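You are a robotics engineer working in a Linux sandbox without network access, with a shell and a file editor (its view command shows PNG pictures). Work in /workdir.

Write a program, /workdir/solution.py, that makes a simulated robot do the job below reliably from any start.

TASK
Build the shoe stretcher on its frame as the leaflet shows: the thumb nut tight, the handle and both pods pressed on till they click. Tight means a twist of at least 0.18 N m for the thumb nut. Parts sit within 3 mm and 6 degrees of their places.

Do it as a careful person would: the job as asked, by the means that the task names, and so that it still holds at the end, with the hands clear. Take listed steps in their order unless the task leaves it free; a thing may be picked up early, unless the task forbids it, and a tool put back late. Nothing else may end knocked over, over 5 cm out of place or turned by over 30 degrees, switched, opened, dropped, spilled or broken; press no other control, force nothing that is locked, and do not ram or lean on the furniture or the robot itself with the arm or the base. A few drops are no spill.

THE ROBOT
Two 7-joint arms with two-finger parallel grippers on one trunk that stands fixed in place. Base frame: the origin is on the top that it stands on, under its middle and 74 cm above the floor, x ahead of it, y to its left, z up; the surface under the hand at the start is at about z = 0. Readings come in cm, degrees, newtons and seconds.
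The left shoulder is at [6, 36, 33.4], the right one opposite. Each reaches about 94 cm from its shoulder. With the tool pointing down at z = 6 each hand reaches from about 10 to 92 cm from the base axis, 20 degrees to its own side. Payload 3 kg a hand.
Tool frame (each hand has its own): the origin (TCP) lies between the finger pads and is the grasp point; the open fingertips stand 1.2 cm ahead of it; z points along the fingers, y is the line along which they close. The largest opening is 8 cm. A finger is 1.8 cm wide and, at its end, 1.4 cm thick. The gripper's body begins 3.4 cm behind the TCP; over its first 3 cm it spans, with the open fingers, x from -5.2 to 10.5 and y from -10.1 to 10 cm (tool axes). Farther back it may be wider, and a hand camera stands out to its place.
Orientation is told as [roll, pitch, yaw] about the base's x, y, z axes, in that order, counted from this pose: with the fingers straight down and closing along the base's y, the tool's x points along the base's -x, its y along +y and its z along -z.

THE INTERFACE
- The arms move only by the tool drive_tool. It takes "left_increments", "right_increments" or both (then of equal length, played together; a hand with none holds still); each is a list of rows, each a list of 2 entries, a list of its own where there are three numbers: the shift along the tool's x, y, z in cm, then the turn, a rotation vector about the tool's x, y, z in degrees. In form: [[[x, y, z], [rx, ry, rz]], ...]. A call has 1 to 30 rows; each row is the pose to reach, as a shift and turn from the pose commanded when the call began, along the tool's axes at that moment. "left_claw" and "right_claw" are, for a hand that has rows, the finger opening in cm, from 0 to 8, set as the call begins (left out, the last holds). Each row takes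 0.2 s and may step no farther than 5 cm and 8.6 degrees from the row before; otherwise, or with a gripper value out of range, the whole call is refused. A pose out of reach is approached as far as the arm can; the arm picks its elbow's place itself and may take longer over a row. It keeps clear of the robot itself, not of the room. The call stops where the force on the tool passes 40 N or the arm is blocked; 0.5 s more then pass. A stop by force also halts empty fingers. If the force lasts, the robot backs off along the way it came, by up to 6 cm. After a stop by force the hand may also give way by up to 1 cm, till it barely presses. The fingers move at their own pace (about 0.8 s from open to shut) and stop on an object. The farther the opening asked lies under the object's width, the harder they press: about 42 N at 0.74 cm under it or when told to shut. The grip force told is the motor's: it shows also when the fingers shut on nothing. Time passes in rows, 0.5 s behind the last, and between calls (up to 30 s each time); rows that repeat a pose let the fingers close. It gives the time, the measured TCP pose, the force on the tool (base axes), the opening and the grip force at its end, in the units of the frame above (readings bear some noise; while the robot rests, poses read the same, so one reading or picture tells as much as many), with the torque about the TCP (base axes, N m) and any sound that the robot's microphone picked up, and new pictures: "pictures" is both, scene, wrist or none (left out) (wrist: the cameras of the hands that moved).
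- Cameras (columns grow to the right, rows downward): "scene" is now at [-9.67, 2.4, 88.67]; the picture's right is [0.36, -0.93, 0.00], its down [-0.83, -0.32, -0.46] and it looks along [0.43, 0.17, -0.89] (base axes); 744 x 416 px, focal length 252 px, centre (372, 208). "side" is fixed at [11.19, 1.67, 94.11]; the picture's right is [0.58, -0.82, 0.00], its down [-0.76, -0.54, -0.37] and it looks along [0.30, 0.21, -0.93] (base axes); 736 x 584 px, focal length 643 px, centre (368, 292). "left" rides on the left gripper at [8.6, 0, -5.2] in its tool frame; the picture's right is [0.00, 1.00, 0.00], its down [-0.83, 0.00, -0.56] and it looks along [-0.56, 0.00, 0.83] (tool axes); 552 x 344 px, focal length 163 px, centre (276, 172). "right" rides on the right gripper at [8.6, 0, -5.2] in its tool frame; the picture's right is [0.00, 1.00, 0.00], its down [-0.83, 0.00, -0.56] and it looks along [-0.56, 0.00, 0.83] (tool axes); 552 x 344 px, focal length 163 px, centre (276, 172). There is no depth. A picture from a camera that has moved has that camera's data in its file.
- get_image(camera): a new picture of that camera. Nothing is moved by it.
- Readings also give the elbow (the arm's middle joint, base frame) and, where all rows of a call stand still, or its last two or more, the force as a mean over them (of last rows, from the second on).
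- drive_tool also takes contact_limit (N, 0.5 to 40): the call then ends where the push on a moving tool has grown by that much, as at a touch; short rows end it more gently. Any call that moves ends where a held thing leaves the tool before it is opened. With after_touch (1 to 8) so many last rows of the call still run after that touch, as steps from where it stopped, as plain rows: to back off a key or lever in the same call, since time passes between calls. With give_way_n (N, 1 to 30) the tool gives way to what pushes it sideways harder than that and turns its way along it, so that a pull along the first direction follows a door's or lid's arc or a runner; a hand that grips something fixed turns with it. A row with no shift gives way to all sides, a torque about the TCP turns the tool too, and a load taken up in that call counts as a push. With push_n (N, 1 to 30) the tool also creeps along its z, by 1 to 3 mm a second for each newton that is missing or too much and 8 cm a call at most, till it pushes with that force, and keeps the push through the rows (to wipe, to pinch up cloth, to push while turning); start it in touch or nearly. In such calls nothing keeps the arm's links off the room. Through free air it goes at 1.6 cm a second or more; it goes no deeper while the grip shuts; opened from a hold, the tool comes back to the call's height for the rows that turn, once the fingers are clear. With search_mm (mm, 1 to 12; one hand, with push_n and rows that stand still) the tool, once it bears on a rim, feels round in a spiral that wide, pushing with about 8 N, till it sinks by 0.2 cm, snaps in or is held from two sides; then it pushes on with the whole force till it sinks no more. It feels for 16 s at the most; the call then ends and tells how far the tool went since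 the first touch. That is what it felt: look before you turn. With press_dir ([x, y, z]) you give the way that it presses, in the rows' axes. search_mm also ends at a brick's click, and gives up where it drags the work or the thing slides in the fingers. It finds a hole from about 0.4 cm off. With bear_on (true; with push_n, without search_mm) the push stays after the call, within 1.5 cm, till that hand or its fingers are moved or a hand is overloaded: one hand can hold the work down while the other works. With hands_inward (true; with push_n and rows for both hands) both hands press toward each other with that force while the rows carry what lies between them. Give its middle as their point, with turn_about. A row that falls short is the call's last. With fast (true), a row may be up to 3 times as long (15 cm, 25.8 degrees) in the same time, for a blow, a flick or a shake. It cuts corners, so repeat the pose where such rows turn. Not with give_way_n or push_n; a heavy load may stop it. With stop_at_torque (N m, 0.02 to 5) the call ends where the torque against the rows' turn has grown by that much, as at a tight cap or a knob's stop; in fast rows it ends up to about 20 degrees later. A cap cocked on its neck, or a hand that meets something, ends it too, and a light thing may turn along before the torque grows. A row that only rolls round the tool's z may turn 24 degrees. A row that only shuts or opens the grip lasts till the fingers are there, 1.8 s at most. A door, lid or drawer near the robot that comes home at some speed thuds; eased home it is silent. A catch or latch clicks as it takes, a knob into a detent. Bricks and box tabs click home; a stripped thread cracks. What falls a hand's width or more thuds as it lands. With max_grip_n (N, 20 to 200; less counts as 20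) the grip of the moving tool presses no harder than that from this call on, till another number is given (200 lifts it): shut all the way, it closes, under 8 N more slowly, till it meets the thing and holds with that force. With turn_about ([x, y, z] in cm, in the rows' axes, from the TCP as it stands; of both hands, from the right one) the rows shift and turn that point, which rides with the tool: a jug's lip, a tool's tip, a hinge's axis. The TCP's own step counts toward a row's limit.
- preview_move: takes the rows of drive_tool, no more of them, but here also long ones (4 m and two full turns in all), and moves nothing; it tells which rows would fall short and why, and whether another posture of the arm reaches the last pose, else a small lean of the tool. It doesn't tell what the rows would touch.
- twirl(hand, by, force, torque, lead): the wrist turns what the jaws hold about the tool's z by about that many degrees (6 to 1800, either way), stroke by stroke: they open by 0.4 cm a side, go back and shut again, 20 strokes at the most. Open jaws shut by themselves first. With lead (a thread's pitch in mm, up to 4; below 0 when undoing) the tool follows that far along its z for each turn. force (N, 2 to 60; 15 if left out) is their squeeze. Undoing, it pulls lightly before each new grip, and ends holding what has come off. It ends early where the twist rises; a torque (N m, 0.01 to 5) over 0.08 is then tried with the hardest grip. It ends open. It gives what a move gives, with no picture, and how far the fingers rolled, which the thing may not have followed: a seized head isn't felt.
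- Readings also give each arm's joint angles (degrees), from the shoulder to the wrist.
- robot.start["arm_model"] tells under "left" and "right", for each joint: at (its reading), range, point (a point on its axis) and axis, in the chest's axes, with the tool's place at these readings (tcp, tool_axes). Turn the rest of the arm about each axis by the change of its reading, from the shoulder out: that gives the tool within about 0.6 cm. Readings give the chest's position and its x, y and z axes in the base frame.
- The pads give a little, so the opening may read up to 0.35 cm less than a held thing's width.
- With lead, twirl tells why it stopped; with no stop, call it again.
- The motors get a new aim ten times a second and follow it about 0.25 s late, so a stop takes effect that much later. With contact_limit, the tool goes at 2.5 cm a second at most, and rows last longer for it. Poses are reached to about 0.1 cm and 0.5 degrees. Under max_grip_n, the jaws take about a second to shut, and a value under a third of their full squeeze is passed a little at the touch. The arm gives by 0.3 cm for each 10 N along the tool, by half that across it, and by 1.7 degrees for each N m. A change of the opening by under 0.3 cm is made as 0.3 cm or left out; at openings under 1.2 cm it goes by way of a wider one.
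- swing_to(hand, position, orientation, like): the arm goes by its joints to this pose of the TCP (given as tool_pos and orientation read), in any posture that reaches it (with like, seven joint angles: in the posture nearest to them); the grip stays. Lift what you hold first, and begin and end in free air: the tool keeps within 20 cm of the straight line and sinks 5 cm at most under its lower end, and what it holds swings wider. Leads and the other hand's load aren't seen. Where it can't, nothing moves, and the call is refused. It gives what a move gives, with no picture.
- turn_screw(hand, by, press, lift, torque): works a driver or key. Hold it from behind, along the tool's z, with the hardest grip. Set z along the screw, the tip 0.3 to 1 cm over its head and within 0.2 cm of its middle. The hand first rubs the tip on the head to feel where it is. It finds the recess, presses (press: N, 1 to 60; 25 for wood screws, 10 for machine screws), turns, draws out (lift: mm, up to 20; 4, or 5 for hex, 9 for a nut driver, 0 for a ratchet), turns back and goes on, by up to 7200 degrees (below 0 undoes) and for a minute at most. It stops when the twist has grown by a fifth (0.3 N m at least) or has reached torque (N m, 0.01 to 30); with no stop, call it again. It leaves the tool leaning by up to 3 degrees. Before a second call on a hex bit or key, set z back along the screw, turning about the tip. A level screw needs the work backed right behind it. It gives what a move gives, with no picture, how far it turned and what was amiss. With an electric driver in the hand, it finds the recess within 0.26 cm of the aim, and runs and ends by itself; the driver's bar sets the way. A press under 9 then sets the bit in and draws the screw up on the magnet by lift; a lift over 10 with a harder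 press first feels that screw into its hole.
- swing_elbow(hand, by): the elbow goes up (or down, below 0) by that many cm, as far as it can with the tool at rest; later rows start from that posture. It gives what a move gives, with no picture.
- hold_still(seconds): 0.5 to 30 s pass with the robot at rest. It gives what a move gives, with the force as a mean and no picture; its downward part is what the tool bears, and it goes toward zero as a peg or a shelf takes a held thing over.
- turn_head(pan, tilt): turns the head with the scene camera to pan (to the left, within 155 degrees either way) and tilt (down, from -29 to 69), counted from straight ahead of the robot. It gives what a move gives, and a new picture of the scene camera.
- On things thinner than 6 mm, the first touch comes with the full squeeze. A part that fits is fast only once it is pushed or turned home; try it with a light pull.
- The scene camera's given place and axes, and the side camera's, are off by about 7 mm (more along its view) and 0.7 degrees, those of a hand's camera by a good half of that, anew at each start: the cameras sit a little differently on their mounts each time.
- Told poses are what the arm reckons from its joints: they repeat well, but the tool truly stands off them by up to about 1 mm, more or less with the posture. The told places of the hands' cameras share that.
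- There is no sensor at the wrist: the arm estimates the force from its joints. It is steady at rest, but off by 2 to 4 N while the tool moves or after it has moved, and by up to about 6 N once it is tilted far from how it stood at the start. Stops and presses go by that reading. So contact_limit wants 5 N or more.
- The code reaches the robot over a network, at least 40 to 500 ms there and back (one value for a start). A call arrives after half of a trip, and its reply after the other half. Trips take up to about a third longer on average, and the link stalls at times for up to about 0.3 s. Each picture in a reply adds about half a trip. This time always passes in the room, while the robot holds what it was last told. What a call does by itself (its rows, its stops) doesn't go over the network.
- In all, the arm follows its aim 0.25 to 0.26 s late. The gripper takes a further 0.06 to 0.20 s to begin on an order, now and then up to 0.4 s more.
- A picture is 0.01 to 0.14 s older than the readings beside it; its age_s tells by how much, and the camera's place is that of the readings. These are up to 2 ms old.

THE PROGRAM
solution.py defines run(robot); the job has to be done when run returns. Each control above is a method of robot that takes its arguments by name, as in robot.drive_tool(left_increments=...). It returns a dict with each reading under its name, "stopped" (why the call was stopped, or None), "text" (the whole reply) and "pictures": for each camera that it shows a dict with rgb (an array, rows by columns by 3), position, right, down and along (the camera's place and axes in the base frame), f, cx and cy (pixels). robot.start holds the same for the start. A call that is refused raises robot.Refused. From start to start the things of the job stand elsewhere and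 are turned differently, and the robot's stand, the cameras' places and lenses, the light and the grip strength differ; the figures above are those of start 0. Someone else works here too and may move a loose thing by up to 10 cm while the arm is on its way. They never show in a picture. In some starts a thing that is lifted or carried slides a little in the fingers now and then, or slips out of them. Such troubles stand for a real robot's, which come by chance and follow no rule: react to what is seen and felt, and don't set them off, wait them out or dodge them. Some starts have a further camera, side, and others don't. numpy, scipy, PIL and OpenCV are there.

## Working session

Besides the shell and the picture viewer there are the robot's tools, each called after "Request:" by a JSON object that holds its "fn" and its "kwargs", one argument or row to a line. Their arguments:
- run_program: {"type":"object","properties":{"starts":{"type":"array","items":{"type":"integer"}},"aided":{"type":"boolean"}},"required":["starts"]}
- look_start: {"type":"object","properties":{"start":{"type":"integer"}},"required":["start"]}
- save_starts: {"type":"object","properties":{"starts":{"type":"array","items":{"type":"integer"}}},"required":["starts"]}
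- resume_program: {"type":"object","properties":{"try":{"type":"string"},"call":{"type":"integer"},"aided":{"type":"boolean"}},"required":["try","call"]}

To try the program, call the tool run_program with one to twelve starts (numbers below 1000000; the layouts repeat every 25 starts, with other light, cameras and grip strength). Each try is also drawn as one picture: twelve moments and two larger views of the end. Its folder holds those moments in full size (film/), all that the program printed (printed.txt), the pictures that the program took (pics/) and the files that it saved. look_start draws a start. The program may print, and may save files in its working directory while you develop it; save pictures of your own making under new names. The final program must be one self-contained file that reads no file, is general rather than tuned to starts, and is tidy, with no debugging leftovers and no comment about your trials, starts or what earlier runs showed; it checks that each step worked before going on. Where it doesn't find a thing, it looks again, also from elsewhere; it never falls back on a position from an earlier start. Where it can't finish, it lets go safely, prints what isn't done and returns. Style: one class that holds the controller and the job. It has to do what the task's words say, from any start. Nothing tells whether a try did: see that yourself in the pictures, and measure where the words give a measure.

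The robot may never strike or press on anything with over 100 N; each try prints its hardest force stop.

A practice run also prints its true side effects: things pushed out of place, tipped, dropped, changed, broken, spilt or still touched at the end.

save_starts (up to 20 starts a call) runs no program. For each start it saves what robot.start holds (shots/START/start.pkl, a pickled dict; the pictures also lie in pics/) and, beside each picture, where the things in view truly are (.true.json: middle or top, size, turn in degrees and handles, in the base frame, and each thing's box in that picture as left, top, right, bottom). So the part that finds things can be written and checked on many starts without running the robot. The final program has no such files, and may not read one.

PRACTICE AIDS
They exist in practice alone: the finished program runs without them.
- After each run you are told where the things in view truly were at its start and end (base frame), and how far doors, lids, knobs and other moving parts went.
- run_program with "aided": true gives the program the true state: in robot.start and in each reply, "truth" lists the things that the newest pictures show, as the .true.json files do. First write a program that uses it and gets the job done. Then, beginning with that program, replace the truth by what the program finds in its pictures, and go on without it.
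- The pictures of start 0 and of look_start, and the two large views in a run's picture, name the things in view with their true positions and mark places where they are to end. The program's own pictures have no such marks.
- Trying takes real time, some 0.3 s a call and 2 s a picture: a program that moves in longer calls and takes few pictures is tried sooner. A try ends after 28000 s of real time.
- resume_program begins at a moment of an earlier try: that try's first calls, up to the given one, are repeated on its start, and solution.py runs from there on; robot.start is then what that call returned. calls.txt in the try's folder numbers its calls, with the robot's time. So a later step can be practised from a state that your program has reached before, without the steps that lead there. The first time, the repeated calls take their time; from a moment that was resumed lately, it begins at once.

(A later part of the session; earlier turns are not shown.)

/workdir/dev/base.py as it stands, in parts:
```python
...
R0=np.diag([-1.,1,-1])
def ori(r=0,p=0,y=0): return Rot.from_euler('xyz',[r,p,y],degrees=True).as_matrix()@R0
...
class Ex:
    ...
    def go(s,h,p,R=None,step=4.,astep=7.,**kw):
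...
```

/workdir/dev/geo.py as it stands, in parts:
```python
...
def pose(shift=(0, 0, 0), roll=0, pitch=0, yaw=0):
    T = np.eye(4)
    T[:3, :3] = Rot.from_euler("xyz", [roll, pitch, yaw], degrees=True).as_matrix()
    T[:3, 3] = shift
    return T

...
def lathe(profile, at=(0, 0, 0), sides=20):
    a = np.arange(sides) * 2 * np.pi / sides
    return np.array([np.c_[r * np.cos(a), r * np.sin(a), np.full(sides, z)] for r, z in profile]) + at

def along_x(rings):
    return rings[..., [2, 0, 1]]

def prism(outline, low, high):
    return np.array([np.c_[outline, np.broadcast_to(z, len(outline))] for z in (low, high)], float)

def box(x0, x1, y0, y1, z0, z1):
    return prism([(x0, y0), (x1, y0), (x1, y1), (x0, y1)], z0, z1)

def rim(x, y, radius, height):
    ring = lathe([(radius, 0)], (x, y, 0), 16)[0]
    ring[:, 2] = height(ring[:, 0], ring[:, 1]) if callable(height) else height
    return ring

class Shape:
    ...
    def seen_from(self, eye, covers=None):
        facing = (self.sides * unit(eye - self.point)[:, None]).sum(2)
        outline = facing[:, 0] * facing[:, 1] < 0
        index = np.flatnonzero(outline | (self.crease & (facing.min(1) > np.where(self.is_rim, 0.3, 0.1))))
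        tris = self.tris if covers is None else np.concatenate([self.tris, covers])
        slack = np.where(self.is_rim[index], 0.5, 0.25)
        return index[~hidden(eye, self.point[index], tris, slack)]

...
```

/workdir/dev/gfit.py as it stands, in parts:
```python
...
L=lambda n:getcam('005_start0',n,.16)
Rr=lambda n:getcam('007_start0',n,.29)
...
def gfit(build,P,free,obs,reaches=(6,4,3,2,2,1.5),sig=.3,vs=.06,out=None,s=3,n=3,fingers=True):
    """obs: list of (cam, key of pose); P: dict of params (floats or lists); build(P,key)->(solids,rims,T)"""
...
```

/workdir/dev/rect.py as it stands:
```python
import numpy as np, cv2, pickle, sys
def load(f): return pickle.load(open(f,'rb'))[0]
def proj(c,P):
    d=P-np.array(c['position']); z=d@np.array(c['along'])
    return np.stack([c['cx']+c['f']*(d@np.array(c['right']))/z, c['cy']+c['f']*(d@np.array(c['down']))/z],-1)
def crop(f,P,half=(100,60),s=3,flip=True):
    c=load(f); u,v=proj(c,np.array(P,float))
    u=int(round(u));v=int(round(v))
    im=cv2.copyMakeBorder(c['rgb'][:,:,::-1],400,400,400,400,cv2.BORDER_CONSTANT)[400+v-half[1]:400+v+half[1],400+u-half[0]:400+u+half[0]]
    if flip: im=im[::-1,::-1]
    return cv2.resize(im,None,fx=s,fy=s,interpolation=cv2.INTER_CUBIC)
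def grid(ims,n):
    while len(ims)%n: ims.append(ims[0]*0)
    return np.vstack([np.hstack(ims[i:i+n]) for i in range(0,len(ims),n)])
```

View /workdir/pics/v1.png

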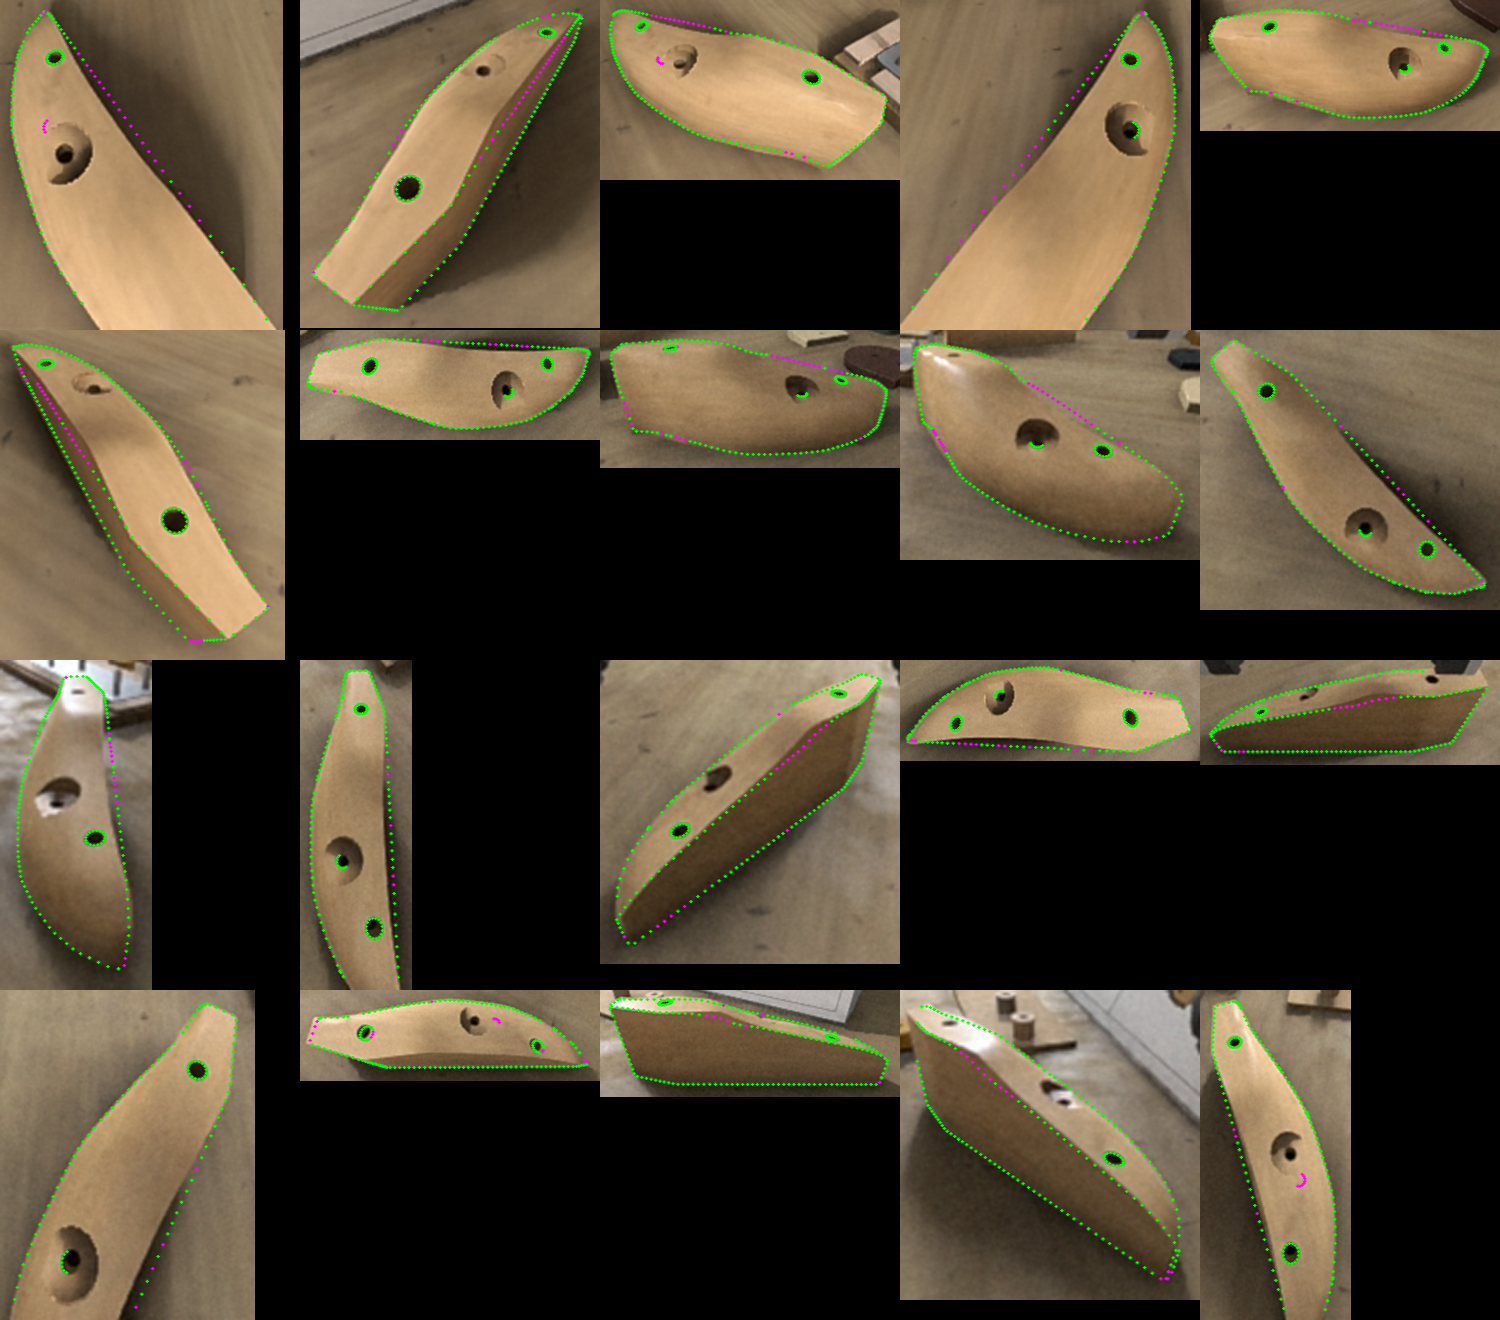

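```bash
cd /workdir/dev; sed -i 's/slack = np.where(self.is_rim\[index\], 0.5, 0.25)/slack = np.where(self.is_rim[index], 1.3, 0.25)/' geo.py
cat > g_toe.py <<'E'
from gfit import *
XS=np.array([-7,-5.8,-4.5,-3,-1.7,-.8,.3,1.8,3.2,4.5,5.6,6.4,7])
def build(P,key):
    side=1 if key=='L' else -1
    xs=XS.copy(); xs[0]=P['x0']; xs[-1]=P['x1']; xs[2]=P['xc']
    H=P['H'];W=P['W']; yin=np.r_[P['ch'],P['ch']*(xs[2]-xs[1])/(xs[2]-xs[0]),np.zeros(len(xs)-2)]
    n=np.interp(xs,[-7,-4.5,-1.7,2,7],P['n']); a=np.radians(np.linspace(0,90,9))
    rings=[]
    for x,h,w,y0,e,yt,yb in zip(xs,H,W,yin,n,P['yt'],P['yb']):
        y1=y0+yt; y0=y0+yb
        y=y1+(w-y1)*np.abs(np.cos(a))**(2/e); z=h*np.sin(a)**(2/e)
        yz=np.r_[[[y0,0]],np.c_[y,z]]
        rings.append(np.c_[np.full(len(yz),x),side*yz[:,0],yz[:,1]])
    rims=[]
    for k in ('h1'+key,'h2'+key,'h3'+key):
        x,y,z,r,sx,sy=P[k]
        rims.append(rim(x,side*y,r,lambda X,Y:z+sx*(X-x)+sy*(side*Y-y)))
    T=P['T'+key]
    return [np.array(rings)],rims,pose((T[0],T[1],0),yaw=T[2])@pose((0,-1.9*side,0))
P=pickle.load(open('toe.pk','rb'))
P.update(yt=[0,0,0,.05,.1,.15,.2,.2,.2,.15,.1,.05,0],yb=np.zeros(13),H=[4.4,4.4,4.4,4.4,4.4,4.1,3.72,3.35,3.02,2.7,2.4,2.05,1.7],h1L=[-4.45,1.0,4.4,.31,0,0],h1R=[-4.45,1.1,4.4,.31,0,0],h2L=[4.12,.8,2.62,.31,-.2,-.1],h2R=[4.12,.8,2.62,.31,-.2,-.1],h3R=[1.9,2,2.2,.26,0,0],h3L=[1.0,1.9,2.5,.26,0,0])
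obs=[(L(n),'L') for n in ['lt0','lt1','lt2']]+[(L(n),'R') for n in ['rt0','rt1','rt2']]+[(Rr(n),'R') for n in 'rt_top rt_a rt_b rt_top2 rt_c rt_top3 rt_d rt_top4 rt_e rt_top5'.split()]+[(Rr(n),'L') for n in 'lt_top lt_a lt_b lt_top2'.split()]
Q=gfit(build,P,['TL','TR','x1','xc','ch','H','W','n','yt','h1L','h2L','h3L','h1R','h2R','h3R'],obs,reaches=(8,6,6,4,4,3,2,2,1.5),vs=.1,out='/workdir/pics/v1.png',n=5)
pickle.dump(Q,open('/workdir/dev/toe2.pk','wb'))
E
time python3 g_toe.py
```

```text
med res 0.119 n 3424
TL = [47.738, 0.002, -59.869] ± 0.12
TR = [25.02, -5.68, -120.462] ± 0.14
x1 = 7.003 ± 0.04
xc = -4.283 ± 0.06
ch = 0.713 ± 0.04
H = [4.422, 4.408, 4.411, 4.413, 4.404, 3.964, 3.513, 3.106, 2.79, 2.543, 2.366, 2.122, 1.671] ± 0.05
W = [2.098, 2.186, 2.681, 3.141, 3.63, 3.778, 3.783, 3.676, 3.449, 2.91, 2.272, 1.543, 0.561] ± 0.09
n = [7.975, 5.938, 2.5, 2.638, 2.937] ± 0.29
yt = [-0.019, -0.011, 0.007, 0.134, 0.265, 0.339, 0.366, 0.358, 0.331, 0.234, 0.111, -0.006, -0.004] ± 0.04
h1L = [-4.438, 1.182, 4.421, 0.315, 0.052, -0.026] ± 0.12
h2L = [4.18, 0.878, 2.566, 0.309, -0.197, -0.138] ± 0.13
h3L = [0.967, 2.082, 2.72, 0.263, 0.037, -0.059] ± 0.18
h1R = [-4.444, 1.17, 4.409, 0.315, 0.05, 0.011] ± 0.1
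h2R = [4.154, 0.883, 2.577, 0.309, -0.17, -0.144] ± 0.1
h3R = [1.957, 2.076, 2.418, 0.267, 0.071, -0.007] ± 0.14
real	0m18.190s
user	0m18.720s
sys	0m0.798s
```

View /workdir/pics/v1.png

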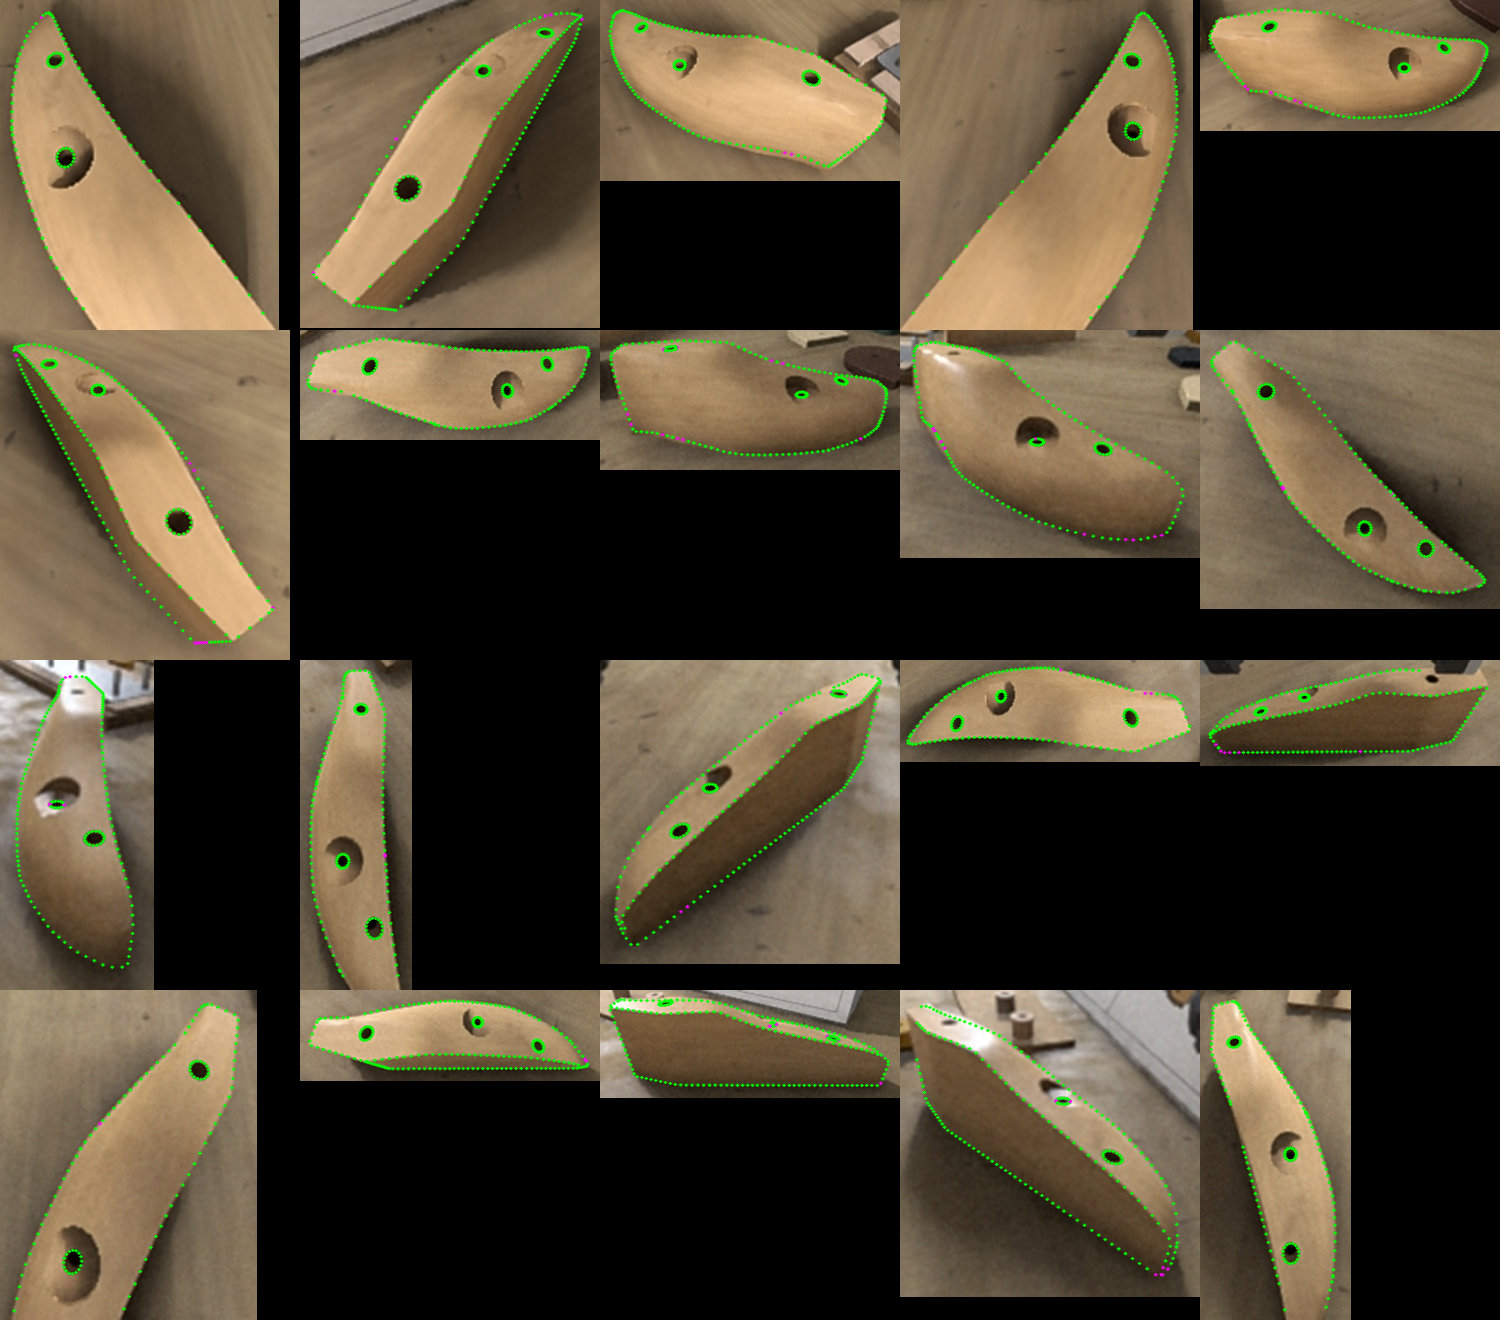

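```bash
cd /workdir/dev; cat > g_rest.py <<'E'
from gfit import *
which=sys.argv[1:]
def TT(T): return pose((T[0],T[1],0),yaw=T[2])
def pin(u,v,top,r,tl,tr,z0): return lathe([(r,z0),(r,top-tl),(tr,top)],(u,v,0),12)
def fork(u,t,w,top,sw,sb,cz,cw,z0):
    o=[(-w,z0),(w,z0),(w,top),(cw,top),(sw,cz),(sw,sb),(-sw,sb),(-sw,cz),(-cw,top),(-w,top)]
    return [along_x(prism(x,u-t,u+t)) for x in ([(-w,z0),(w,z0),(w,sb),(-w,sb)],[(sw,sb),(w,sb),(w,top),(cw,top),(sw,cz)],[(-sw,sb),(-w,sb),(-w,top),(-cw,top),(-sw,cz)])]
if 'frame' in which:
    def build(P,key):
        z=P['z']; so=[box(-11.55,11.55,-P['w'],P['w'],z-.3,z)]
        for k in ('heel','long','short'):
            u,v,top=P[k]
            so+=[pin(u,s*v,top,*P['pin'],z) for s in (1,-1)]
        u,top,r,tl,tr=P['stud']; so.append(pin(u,0,top,r,tl,tr,z))
        so+=fork(P['f1'],*P['fork'],z)+fork(P['f2'],*P['fork2'],z)
        return so,[],TT(P['T'])
    P=dict(z=1.35,w=2.1,heel=[-7.2,1.3,5.6],long=[2.05,1.45,6.3],short=[10.65,1.25,3.0],pin=[.25,.35,.1],stud=[4.25,6.9,.3,.1,.2],f1=-11.15,f2=-2.25,fork=[.3,1.1,4.9,.45,3.5,4.5,.65],fork2=[.3,1.1,4.9,.45,3.5,4.5,.65],T=[36.65,14.8,-90])
    obs=[(L(n),0) for n in 'fa0 fa1 fa2 fa3 fa4 fb0 fb1 fb2 fc0 fc1 fc2'.split()]+[(Rr(n),0) for n in 'fr_a fr_b'.split()]
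    Q=gfit(build,P,['T'],obs,reaches=(5,3),vs=.1)
    Q=gfit(build,Q,[k for k in P],obs,reaches=(4,3,3,2,2,1.5),vs=.1,out='/workdir/pics/v1.png',n=3)
ims=[]
def add():
    ims.append(cv2.imread('/workdir/pics/tmp.png'))
if 'heel' in which:
    def build(P,key):
        xs=P['xs'];ys=P['ys']
        o=np.r_[np.c_[xs,ys],np.c_[xs,-ys][::-1]]
        x2=P['xs2'];y2=P['ys2']; o2=np.r_[np.c_[x2,y2],np.c_[x2,-y2][::-1]]
        zt=np.r_[P['zt'],P['zt'][::-1]]
        rings=np.array([np.c_[o,0*zt],np.c_[(o+o2)/2*P['bulge'],zt/2],np.c_[o2,zt]])
        x,y,z,r,sx=P['h']
        return [rings],[rim(x,s*y,r,lambda X,Y:z+sx*(X-x)) for s in (1,-1)],TT(P['T'])
    xs=[2.75,1,-.5,-1.6,-2.3,-2.7]; ys=[2.9,2.85,2.6,2.0,1.25,.4]
    P=dict(xs=xs,ys=ys,xs2=np.array(xs)*.9+.27,ys2=np.array(ys)*.85,zt=[4.4]*6,bulge=1.0,h=[-.3,1.3,4.4,.31,0],T=[48.6,41.9,-63])
    obs=[(L(n),0) for n in 'heel heel2 wheel2 pods top0 fb2 sp1'.split()]
    Q=gfit(build,P,[k for k in P],obs,reaches=(12,8,6,4,3,3,2,2,1.5),vs=.1,out='/workdir/pics/tmp.png',n=7);add()
if 'yoke' in which:
    def build(P,key):
        o=np.r_[P['o'],P['o'][::-1]*[1,-1]]; z=P['z']
        return [prism(o,z-.3,z)],[rim(P['h'][0],s*P['h'][1],P['h'][2],z) for s in (1,-1)]+[rim(P['g'][0],0,P['g'][1],z)],TT(P['T'])
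    P=dict(o=[[-1.95,2.3],[-.6,2.3],[1.95,.7]],z=1.9,h=[-1.1,1.5,.31],g=[1.1,.33],T=[48.9,25.6,-88])
    obs=[(L(n),0) for n in 'yoke wheel wheel2 fa0 heel pods'.split()]
    Q=gfit(build,P,[k for k in P],obs,reaches=(6,4,3,3,2,2,1.5),vs=.1,out='/workdir/pics/tmp.png',n=7);add()
def TL(T): return pose(T[:3],yaw=T[3])@pose(pitch=-(T[4] if len(T)>4 else 0))
if 'wheel' in which:
    def build(P,key):
        r,t,h=P['d']; return [along_x(lathe([(h,-t),(r,-t),(r,t),(h,t),(h,-t)],sides=24))],[],TL(P['T'])
    P=dict(d=[1.9,.7,.45],T=[48.7,32,3.4,-88])
    obs=[(L(n),0) for n in 'wheel wheel2 fa0 heel heel2 pods'.split()]
    Q=gfit(build,P,[k for k in P],obs,reaches=(4,3,3,2,2,1.5),vs=.1,out='/workdir/pics/tmp.png',n=7);add()
if 'spindle' in which:
    def build(P,key):
        x=P['x'];r=P['r']
        prof=[(r[0]-.15,x[0]),(r[0],x[0]+.2),(r[0],x[1]),(r[1],x[1]),(r[1],x[2]),(r[0],x[2]),(r[0],x[3]),(r[1],x[3]),(r[1],x[4]),(r[0],x[4]),(r[0],x[5]),(r[2],x[5]),(r[2],x[6]),(r[3],x[7])]
        return [along_x(lathe(prof,sides=16))],[],TL(P['T'])
    P=dict(x=[-8.4,3.3,3.6,4.5,4.8,5.4,5.7,8.4],r=[.4,.8,1.0,.35],T=[25.7,26.8,2.6,-103])
    obs=[(L(n),0) for n in 'sp0 sp1 sp2 fb2'.split()]+[(Rr(n),0) for n in 'sp_a sp_b sp_e'.split()]
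    Q=gfit(build,P,[k for k in P],obs,reaches=(6,4,3,3,2,2,1.5),vs=.1,out='/workdir/pics/tmp.png',n=4);add()
if 'handle' in which:
    def build(P,key):
        r,r2,h,l,c,cr=P['d']; return [along_x(lathe([(r2-cr,-2.35),(r2-.3*cr,-2.35+.3*c),(r2,-2.35+c),(r,l),(h,l),(h,0)],sides=24))],[],TL(P['T'])
    P=dict(d=[1.25,1.25,.42,2.35,.3,.3],T=[28.7,40.2,2.6,-103,-2])
    obs=[(L(n),0) for n in 'sp0 sp1 sp2 top0'.split()]+[(Rr(n),0) for n in 'sp_b sp_e pod_a'.split()]
    Q=gfit(build,P,[k for k in P],obs,reaches=(4,3,3,2,2,1.5),vs=.1,out='/workdir/pics/tmp.png',n=7);add()
if 'pod' in which:
    def build(P,key):
        z=P['z'];r=P['r']
        return [along_x(lathe([(r[0],-1.15),(r[1],z[0]),(r[2],z[1]),(r[3],z[2]),(r[3],z[3]),(r[4],z[3]),(r[4],z[4]),(r[5],z[5])],sides=16))],[],TL(P['T'+key])
    P=dict(z=[-1.03,-.8,-.5,.35,.95,1.15],r=[.15,.45,.7,.8,.24,.12],TB=[34.9,31.9,.8,-4],TW=[42.1,32.7,.8,70])
    obs=[(L(n),'B') for n in 'pods fa0 fb2 sp2 wheel2 sp0'.split()]+[(Rr(n),'B') for n in 'pod_a'.split()]+[(L(n),'W') for n in 'pods fa0 wheel wheel2 heel'.split()]+[(Rr(n),'W') for n in 'pod_a'.split()]
    Q=gfit(build,P,[k for k in P],obs,reaches=(4,3,3,2,2,1.5),vs=.1,s=4,out='/workdir/pics/tmp.png',n=13);add()
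if ims:
    W=max(i.shape[1] for i in ims)
    cv2.imwrite('/workdir/pics/v2.png',np.vstack([cv2.copyMakeBorder(i,0,0,0,W-i.shape[1],0) for i in ims]))
E
python3 g_rest.py frame; python3 g_rest.py heel yoke wheel spindle handle pod
```

```text
med res 0.501 n 6597
T = [36.647, 14.757, -89.8] ± 0.03
med res 0.229 n 6088
z = 1.421 ± 0.03
w = 2.077 ± 0.0
heel = [-7.275, 1.301, 5.625] ± 0.06
long = [1.927, 1.596, 6.32] ± 0.06
short = [10.491, 1.29, 3.122] ± 0.06
pin = [0.275, 0.208, 0.098] ± 0.05
stud = [4.12, 6.893, 0.284, 0.112, 0.29] ± 0.27
f1 = -11.186 ± 0.02
f2 = -2.271 ± 0.01
fork = [0.3, 1.09, 4.794, 0.448, 3.403, 4.35, 0.694] ± 0.06
fork2 = [0.299, 1.088, 4.81, 0.448, 3.409, 4.36, 0.691] ± 0.06
T = [36.622, 14.685, -89.859] ± 0.03
med res 0.154 n 841
xs = [2.828, 0.975, -0.517, -1.664, -2.409, -2.689] ± 0.28
ys = [2.808, 2.829, 2.701, 2.182, 1.36, 0.421] ± 0.25
xs2 = [2.855, 1.11, -0.265, -1.295, -1.882, -2.161] ± 0.24
ys2 = [2.323, 2.395, 2.296, 1.886, 1.254, 0.482] ± 0.08
zt = [4.366, 4.326, 4.342, 4.386, 4.469, 4.43] ± 0.06
bulge = 1.015 ± 0.01
h = [0.057, 1.297, 4.427, 0.32, 0.037] ± 0.1
T = [48.649, 42.008, -63.208] ± 0.25
med res 0.138 n 601
o = [[-1.914, 2.236], [-0.524, 2.262], [1.928, 0.686]] ± 0.14
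z = 1.883 ± 0.07
h = [-1.143, 1.595, 0.325] ± 0.14
g = [1.054, 0.34] ± 0.14
T = [49.055, 25.622, -88.025] ± 0.29
med res 0.188 n 379
d = [1.939, 0.686, 0.449] ± 0.03
T = [48.826, 31.947, 3.428, -88.144] ± 0.63
med res 0.224 n 889
x = [-8.383, 3.242, 3.706, 4.485, 4.803, 5.29, 5.865, 8.293] ± 0.15
r = [0.386, 0.791, 0.93, 0.308] ± 0.02
T = [25.721, 26.705, 2.718, -102.712] ± 0.11
med res 0.137 n 512
d = [1.241, 1.223, 0.406, 2.152, 0.322, 0.365] ± 0.13
T = [28.722, 39.973, 2.643, -102.752, 1.26] ± 0.57
med res 0.195 n 490
z = [-1.063, -0.843, -0.569, 0.266, 1.004, 1.169] ± 0.15
r = [0.154, 0.472, 0.695, 0.804, 0.251, 0.135] ± 0.2
TB = [34.947, 31.862, 0.857, -2.759] ± 0.9
TW = [42.241, 32.704, 0.781, 69.254] ± 0.91
```

View /workdir/pics/v2.png

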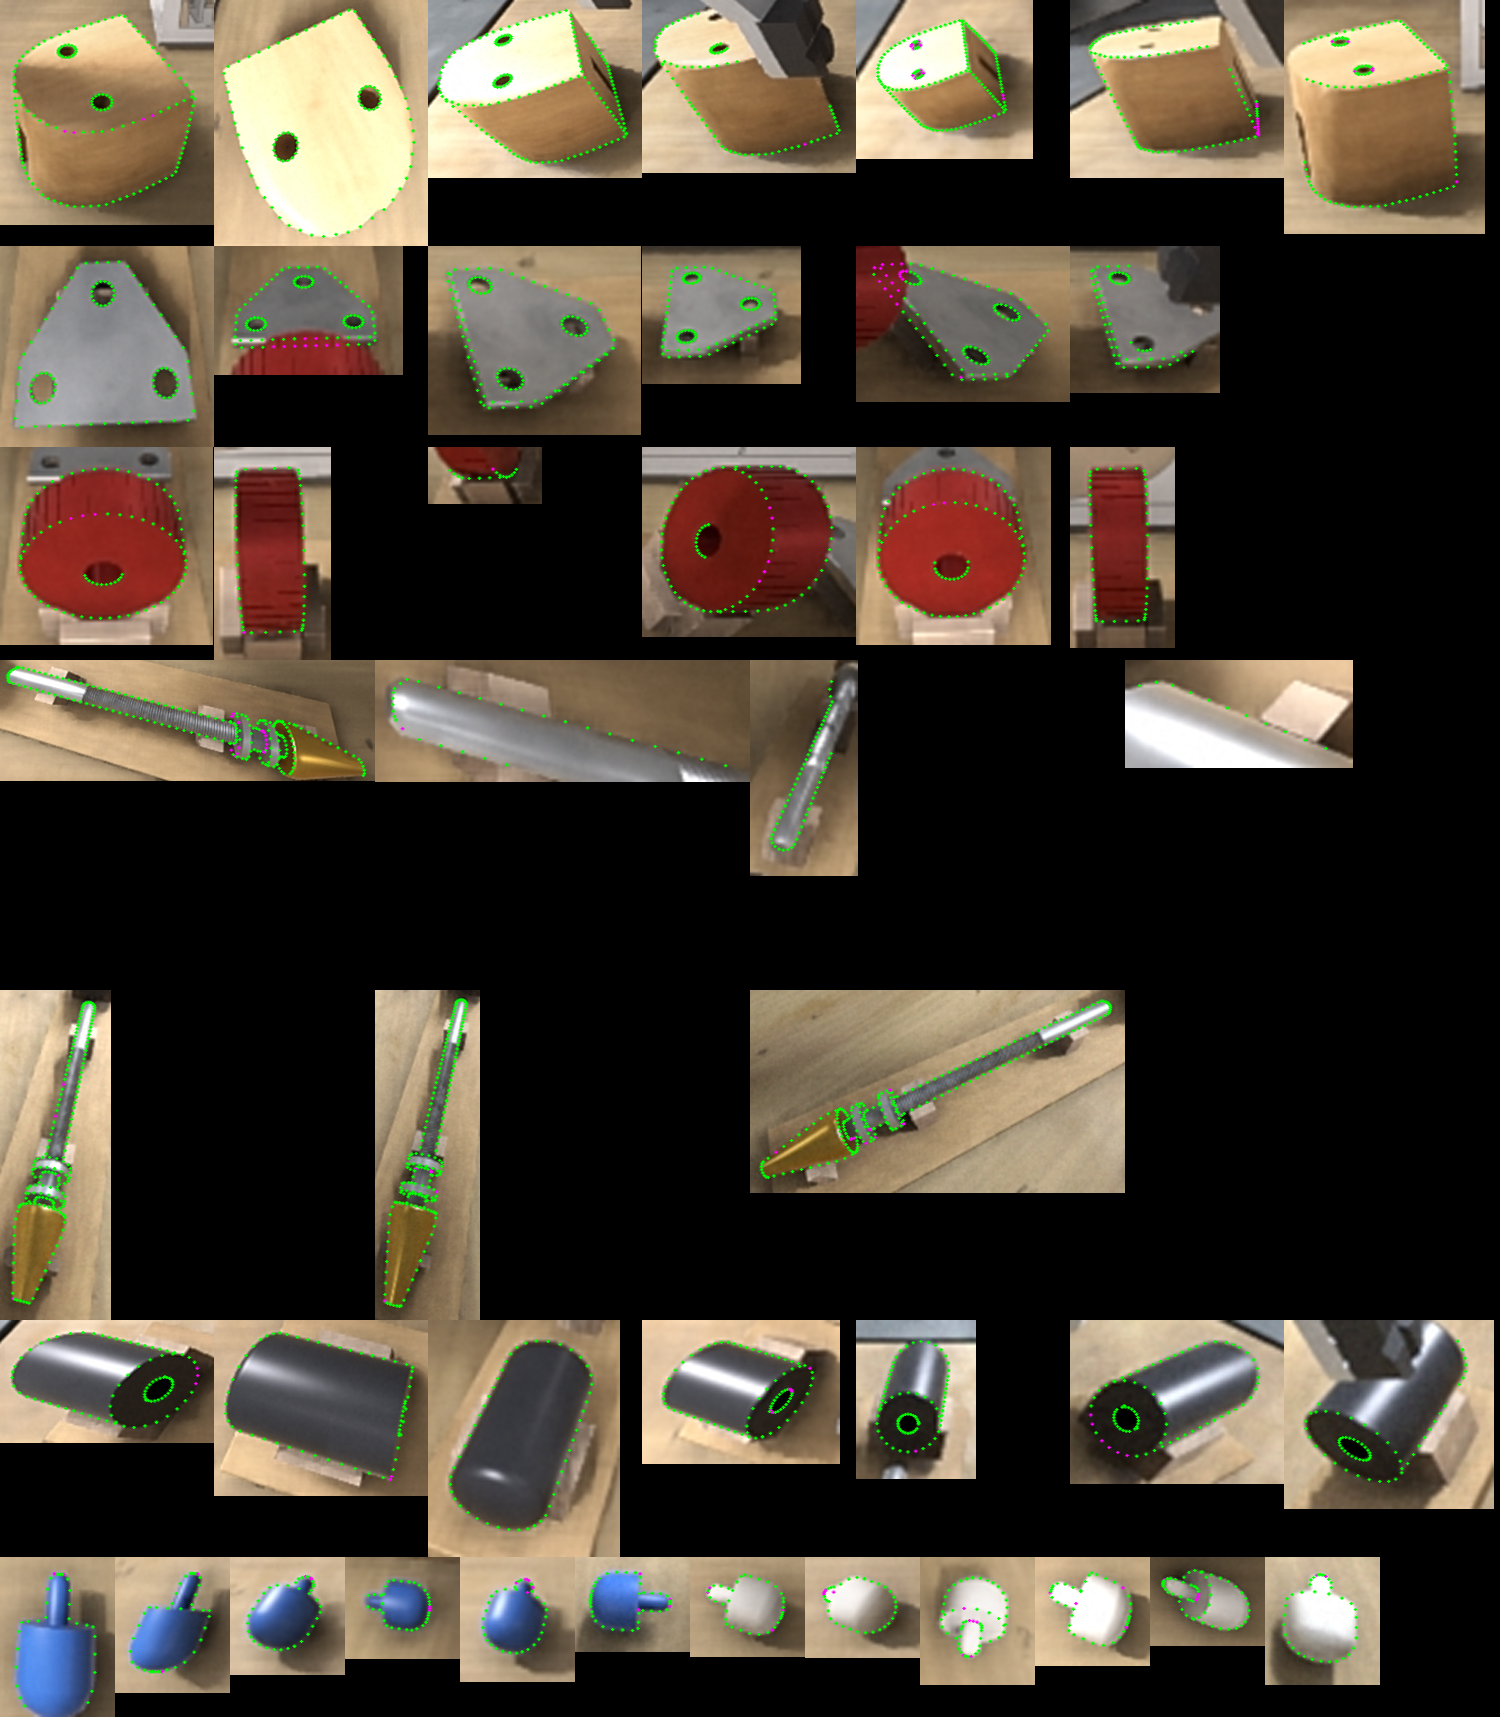

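```bash
cd /workdir
python3 -c "
import sys; sys.path.insert(0,'dev')
from rect import *
import pickle
ims=[]
for s in [7,232,9,434]:
    d=pickle.load(open(f'shots/{s}/start.pkl','rb'))
    c=d['pictures']['side' if s<100 else 'scene']
    X,Y=np.meshgrid(np.arange(35,-15,-1/8),np.arange(62,-12,-1/8),indexing='ij')
    uv=proj(c,np.stack([X,Y,X*0+0],-1)).astype(np.float32)
    im=cv2.remap(c['rgb'][:,:,::-1],uv[...,0],uv[...,1],cv2.INTER_LINEAR).copy()
    for x in range(-10,35,5):
        for y in range(-10,62,5): cv2.drawMarker(im,(int((62-y)*8),int((35-x)*8)),(0,0,255) if x%10==0 and y%10==0 else (255,255,0),0,5)
    cv2.circle(im,(26*8,29*8),64,(0,255,0),1); cv2.circle(im,(62*8,35*8),4,(0,255,0),1)
    ims.append(im)
cv2.imwrite('pics/v1.png',grid(ims,2))
"
cat dev/base.py > solution.py; cat >> solution.py <<'E'
def run(robot):
    e=Ex(robot)
    def prev(h,pts):
        p0,Ra=e.pose(h)
        rows=[[list(Ra.T@(np.array(p,float)-p0)),list(Rot.from_matrix(Ra.T@R).as_rotvec(degrees=True))] for p,R in pts]
        try:
            r=robot.preview_move(**{h+'_increments':rows}); print('PREV',h,{k:v for k,v in r.items() if k!='text'})
        except robot.Refused as x: print('refused',x)
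    def swing(h,p,o,like=None):
        try:
            t=e.last['clock']
            e.last=robot.swing_to(hand=h,position=p,orientation=o,**({'like':like} if like else {})); print('SWING',h,p,o,e.last['stopped'],e.last[h+'_joint angles'],e.last['clock']-t,e.last[h+'_tool_pos'])
        except robot.Refused as x: print('refused',x)
    e.go('right',[40,-30,32],ori())
    prev('left',[([30,41,25],ori()),([25,41,15],ori()),([25,41,3],ori()),([20,41,3],ori())])
    prev('left',[([40,20,25],ori())])
    swing('left',[20,70,30],[0,0,90])
    for yaw in (22,112,-68):
      for pit in (0,25):
        R=Rot.from_euler('z',60,degrees=True).as_matrix()@Rot.from_euler('y',-pit,degrees=True).as_matrix()@Rot.from_euler('z',yaw-60,degrees=True).as_matrix()@R0
        print(yaw,pit)
        prev('right',[([35,10,25],ori(0,0,yaw)),([22,35,12],R),([18.4,41.3,10],R),([18.4,41.3,3],R)])
    e.go('right',[30,-8,15],ori(0,0,90))
    for p in (-60,-75,-85):
        e.go('right',[30,-8+22,12],ori(0,p,90))
        print(e.last['right_joint angles'])
        e.go('right',[30,-8+22,1.5],step=1,contact_limit=6)
        e.go('right',[30,-8+22,12])
    swing('right',[40,-30,32],[0,0,0])
    swing('left',[36,12,14],[0,-75,90])
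    prev('left',[([36,12,6],ori(0,-75,90))])
    print({k:v for k,v in e.last.items() if k not in('text',)})
E
```

```text
(no output)
```

Request:
{"fn": "run_program", "kwargs": {
  "starts": [20]
}}

```text
start 20: the program ran to its end; ended at 33 s after 23 calls; force stops 0; side effects: none; picture: runs/008_start20/film.png
truly, at the start (base frame, cm): left toe half middle [49.8, 15.0, 2.2], turned -96.0 degrees; right toe half middle [15.1, 20.7, 2.2], turned -82.0 degrees; heel block middle [37.7, 53.1, 2.2], turned 73.0 degrees; cone spindle middle [22.1, 39.3, 2.6], turned 96.0 degrees; knurled wheel middle [49.0, 48.0, 3.4], turned 92.0 degrees; yoke plate middle [49.2, 41.6, 1.8], turned -88.0 degrees; thumb nut middle [34.8, 8.5, 0.7], turned -17.0 degrees; stretcher handle middle [20.7, 53.0, 2.6], turned 96.0 degrees; white bunion pod middle [21.3, 61.0, 0.8], turned -31.0 degrees; blue bunion pod middle [49.4, 55.3, 0.8], turned -52.0 degrees; wing nut middle [52.3, -5.2, 1.2], turned -90.0 degrees; rubber top piece middle [45.0, -3.0, 0.4], turned -80.0 degrees; pale lift middle [36.3, -3.0, 0.4], turned -95.0 degrees; leaflet middle [64.6, -23.0, 13.3], turned -90.0 degrees; green strap end middle [33.7, 76.6, 0.6], turned -90.0 degrees; pressure bar middle [52.3, -23.0, 1.6], turned -90.0 degrees
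truly, at the end (base frame, cm): left toe half middle [49.8, 15.0, 2.2], turned -96.0 degrees; right toe half middle [15.1, 20.7, 2.2], turned -82.0 degrees; heel block middle [37.7, 53.1, 2.2], turned 73.0 degrees; cone spindle middle [22.1, 39.3, 2.6], turned 96.0 degrees; knurled wheel middle [49.0, 48.0, 3.4], turned 92.0 degrees; yoke plate middle [49.2, 41.6, 1.8], turned -88.0 degrees; thumb nut middle [34.8, 8.5, 0.7], turned -17.0 degrees; stretcher handle middle [20.7, 53.0, 2.6], turned 96.0 degrees; white bunion pod middle [21.3, 61.0, 0.8], turned -31.0 degrees; blue bunion pod middle [49.4, 55.3, 0.8], turned -52.0 degrees; pale lift middle [36.3, -3.0, 0.4], turned -95.0 degrees; dark lift middle [27.5, -2.9, 0.4], turned -83.0 degrees; rubber top piece middle [45.0, -3.0, 0.4], turned -80.0 degrees; stretcher frame middle [36.5, 29.8, 4.0], turned -90.0 degrees; wing nut middle [52.3, -5.2, 1.2], turned -90.0 degrees; oxblood lift middle [25.7, -10.8, 0.4], turned -80.0 degrees
pos: [19.97, 69.99, 29.96]
left_orientation: [-0.1, -0.1, 89.9]
left_ft_force: [0.8, 1.9, 0.1]
left_moment: [0.01, 0.02, -0.21]
left_opening: 8.0
left_grip_force: 0.1
left_joint angles: [-112.8, -40.6, 42.9, 151.9, 29.7, 63.4, -2.0]
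left_elbow: [17.39, 23.5, 61.28]
right_tool_p
[68.1, 22.2, -12.0, 140.5, 142.4, 62.9, -165.3]
go right [30.  14.   1.5] stopped in row 5 (right hand): the force on the tool changed by as much as was asked; the commanded pose now lies on the row's line, as far along as the tool got 7.15 clock: 19.7
left_tool_pos: [19.97, 69.99, 29.96]
left_orientation: [-0.1, -0.1, 89.9]
left_ft_force: [1.1, 1.9, 0.0]
left_moment: [0.0, 0.04, -0.27]
left_opening: 8.0
left_grip_force: 0.1
left_joint angles: [-112.8, -40.6, 42.9, 151.9, 29.7, 63.4, -2.0]
left_elbow: [17.39, 23.5, 61.28]
right_tool_po
[64.6, 26.5, -10.9, 141.7, 143.6, 78.0, -169.1]
go right [30.  14.   1.5] stopped in row 3 (right hand): the force on the tool changed by as much as was asked; the commanded pose now lies on the row's line, as far along as the tool got 8.77 clock: 23.2
left_tool_pos: [19.97, 69.99, 29.95]
left_orientation: [-0.1, -0.1, 89.9]
left_ft_force: [0.7, 2.1, 0.1]
left_moment: [0.01, -0.03, -0.19]
left_opening: 8.0
left_grip_force: 0.0
left_joint angles: [-112.8, -40.6, 42.9, 151.9, 29.7, 63.4, -2.0]
left_elbow: [17.39, 23.5, 61.28]
right_tool_
SWING right [40, -30, 32] [0, 0, 0] None [-44.2, -53.8, 47.5, 151.9, 38.2, 74.9, -23.2] 4.199999999999999 [40.03, -30.03, 31.95]
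SWING left [36, 12, 14] [0, -75, 90] None [20.5, 38.8, 38.4, 116.1, -44.6, 113.2, -183.8] 5.099999999999998 [36.0, 12.02, 14.05]
PREV left {'stopped': None, 'every row is in reach': '', 'pictures': {}}
{'stopped': None, 'clock': 33.3, 'left_tool_pos': [36.0, 12.02, 14.05], 'left_orientation': [0.3, -75.0, 89.7], 'left_ft_force': [-2.1, 0.4, -3.1], 'left_moment': [-0.08, -0.29, -0.2], 'left_opening': 8.0, 'left_grip_force': 0.1, 'left_joint angles': [20.5, 38.8, 38.4, 116.1, -44.6, 113.2, -183.8], 'left_elbow': [27.48, 22.49, 53.99], 'right_tool_pos': [40.04, -30.02, 31.96], 'right_orientation': [0.1, 0.1, 0.2], 'right_ft_force': [-2.2, -1.2, 2.4], 'right_moment': [0.04, -0.03, 0.13], 'right_opening': 8.0, 'right_grip_force': 0.0, 'right_joint angles': [-44.2, -53.8, 47.5, 151.9, 38.2, 74.8, -23.3], 'right_elbow': [-5.69, -16.1, 56.48], 'chest position': [-0.0, 0.01, 33.4], 'chest axes': [[1.0, -0.0001, 0.0], [0.0001, 1.0, 0.0], [0.0, 0.0, 1.0]], 'head pan, tilt': [29.9, 61.2], 'pictures': {}}
```

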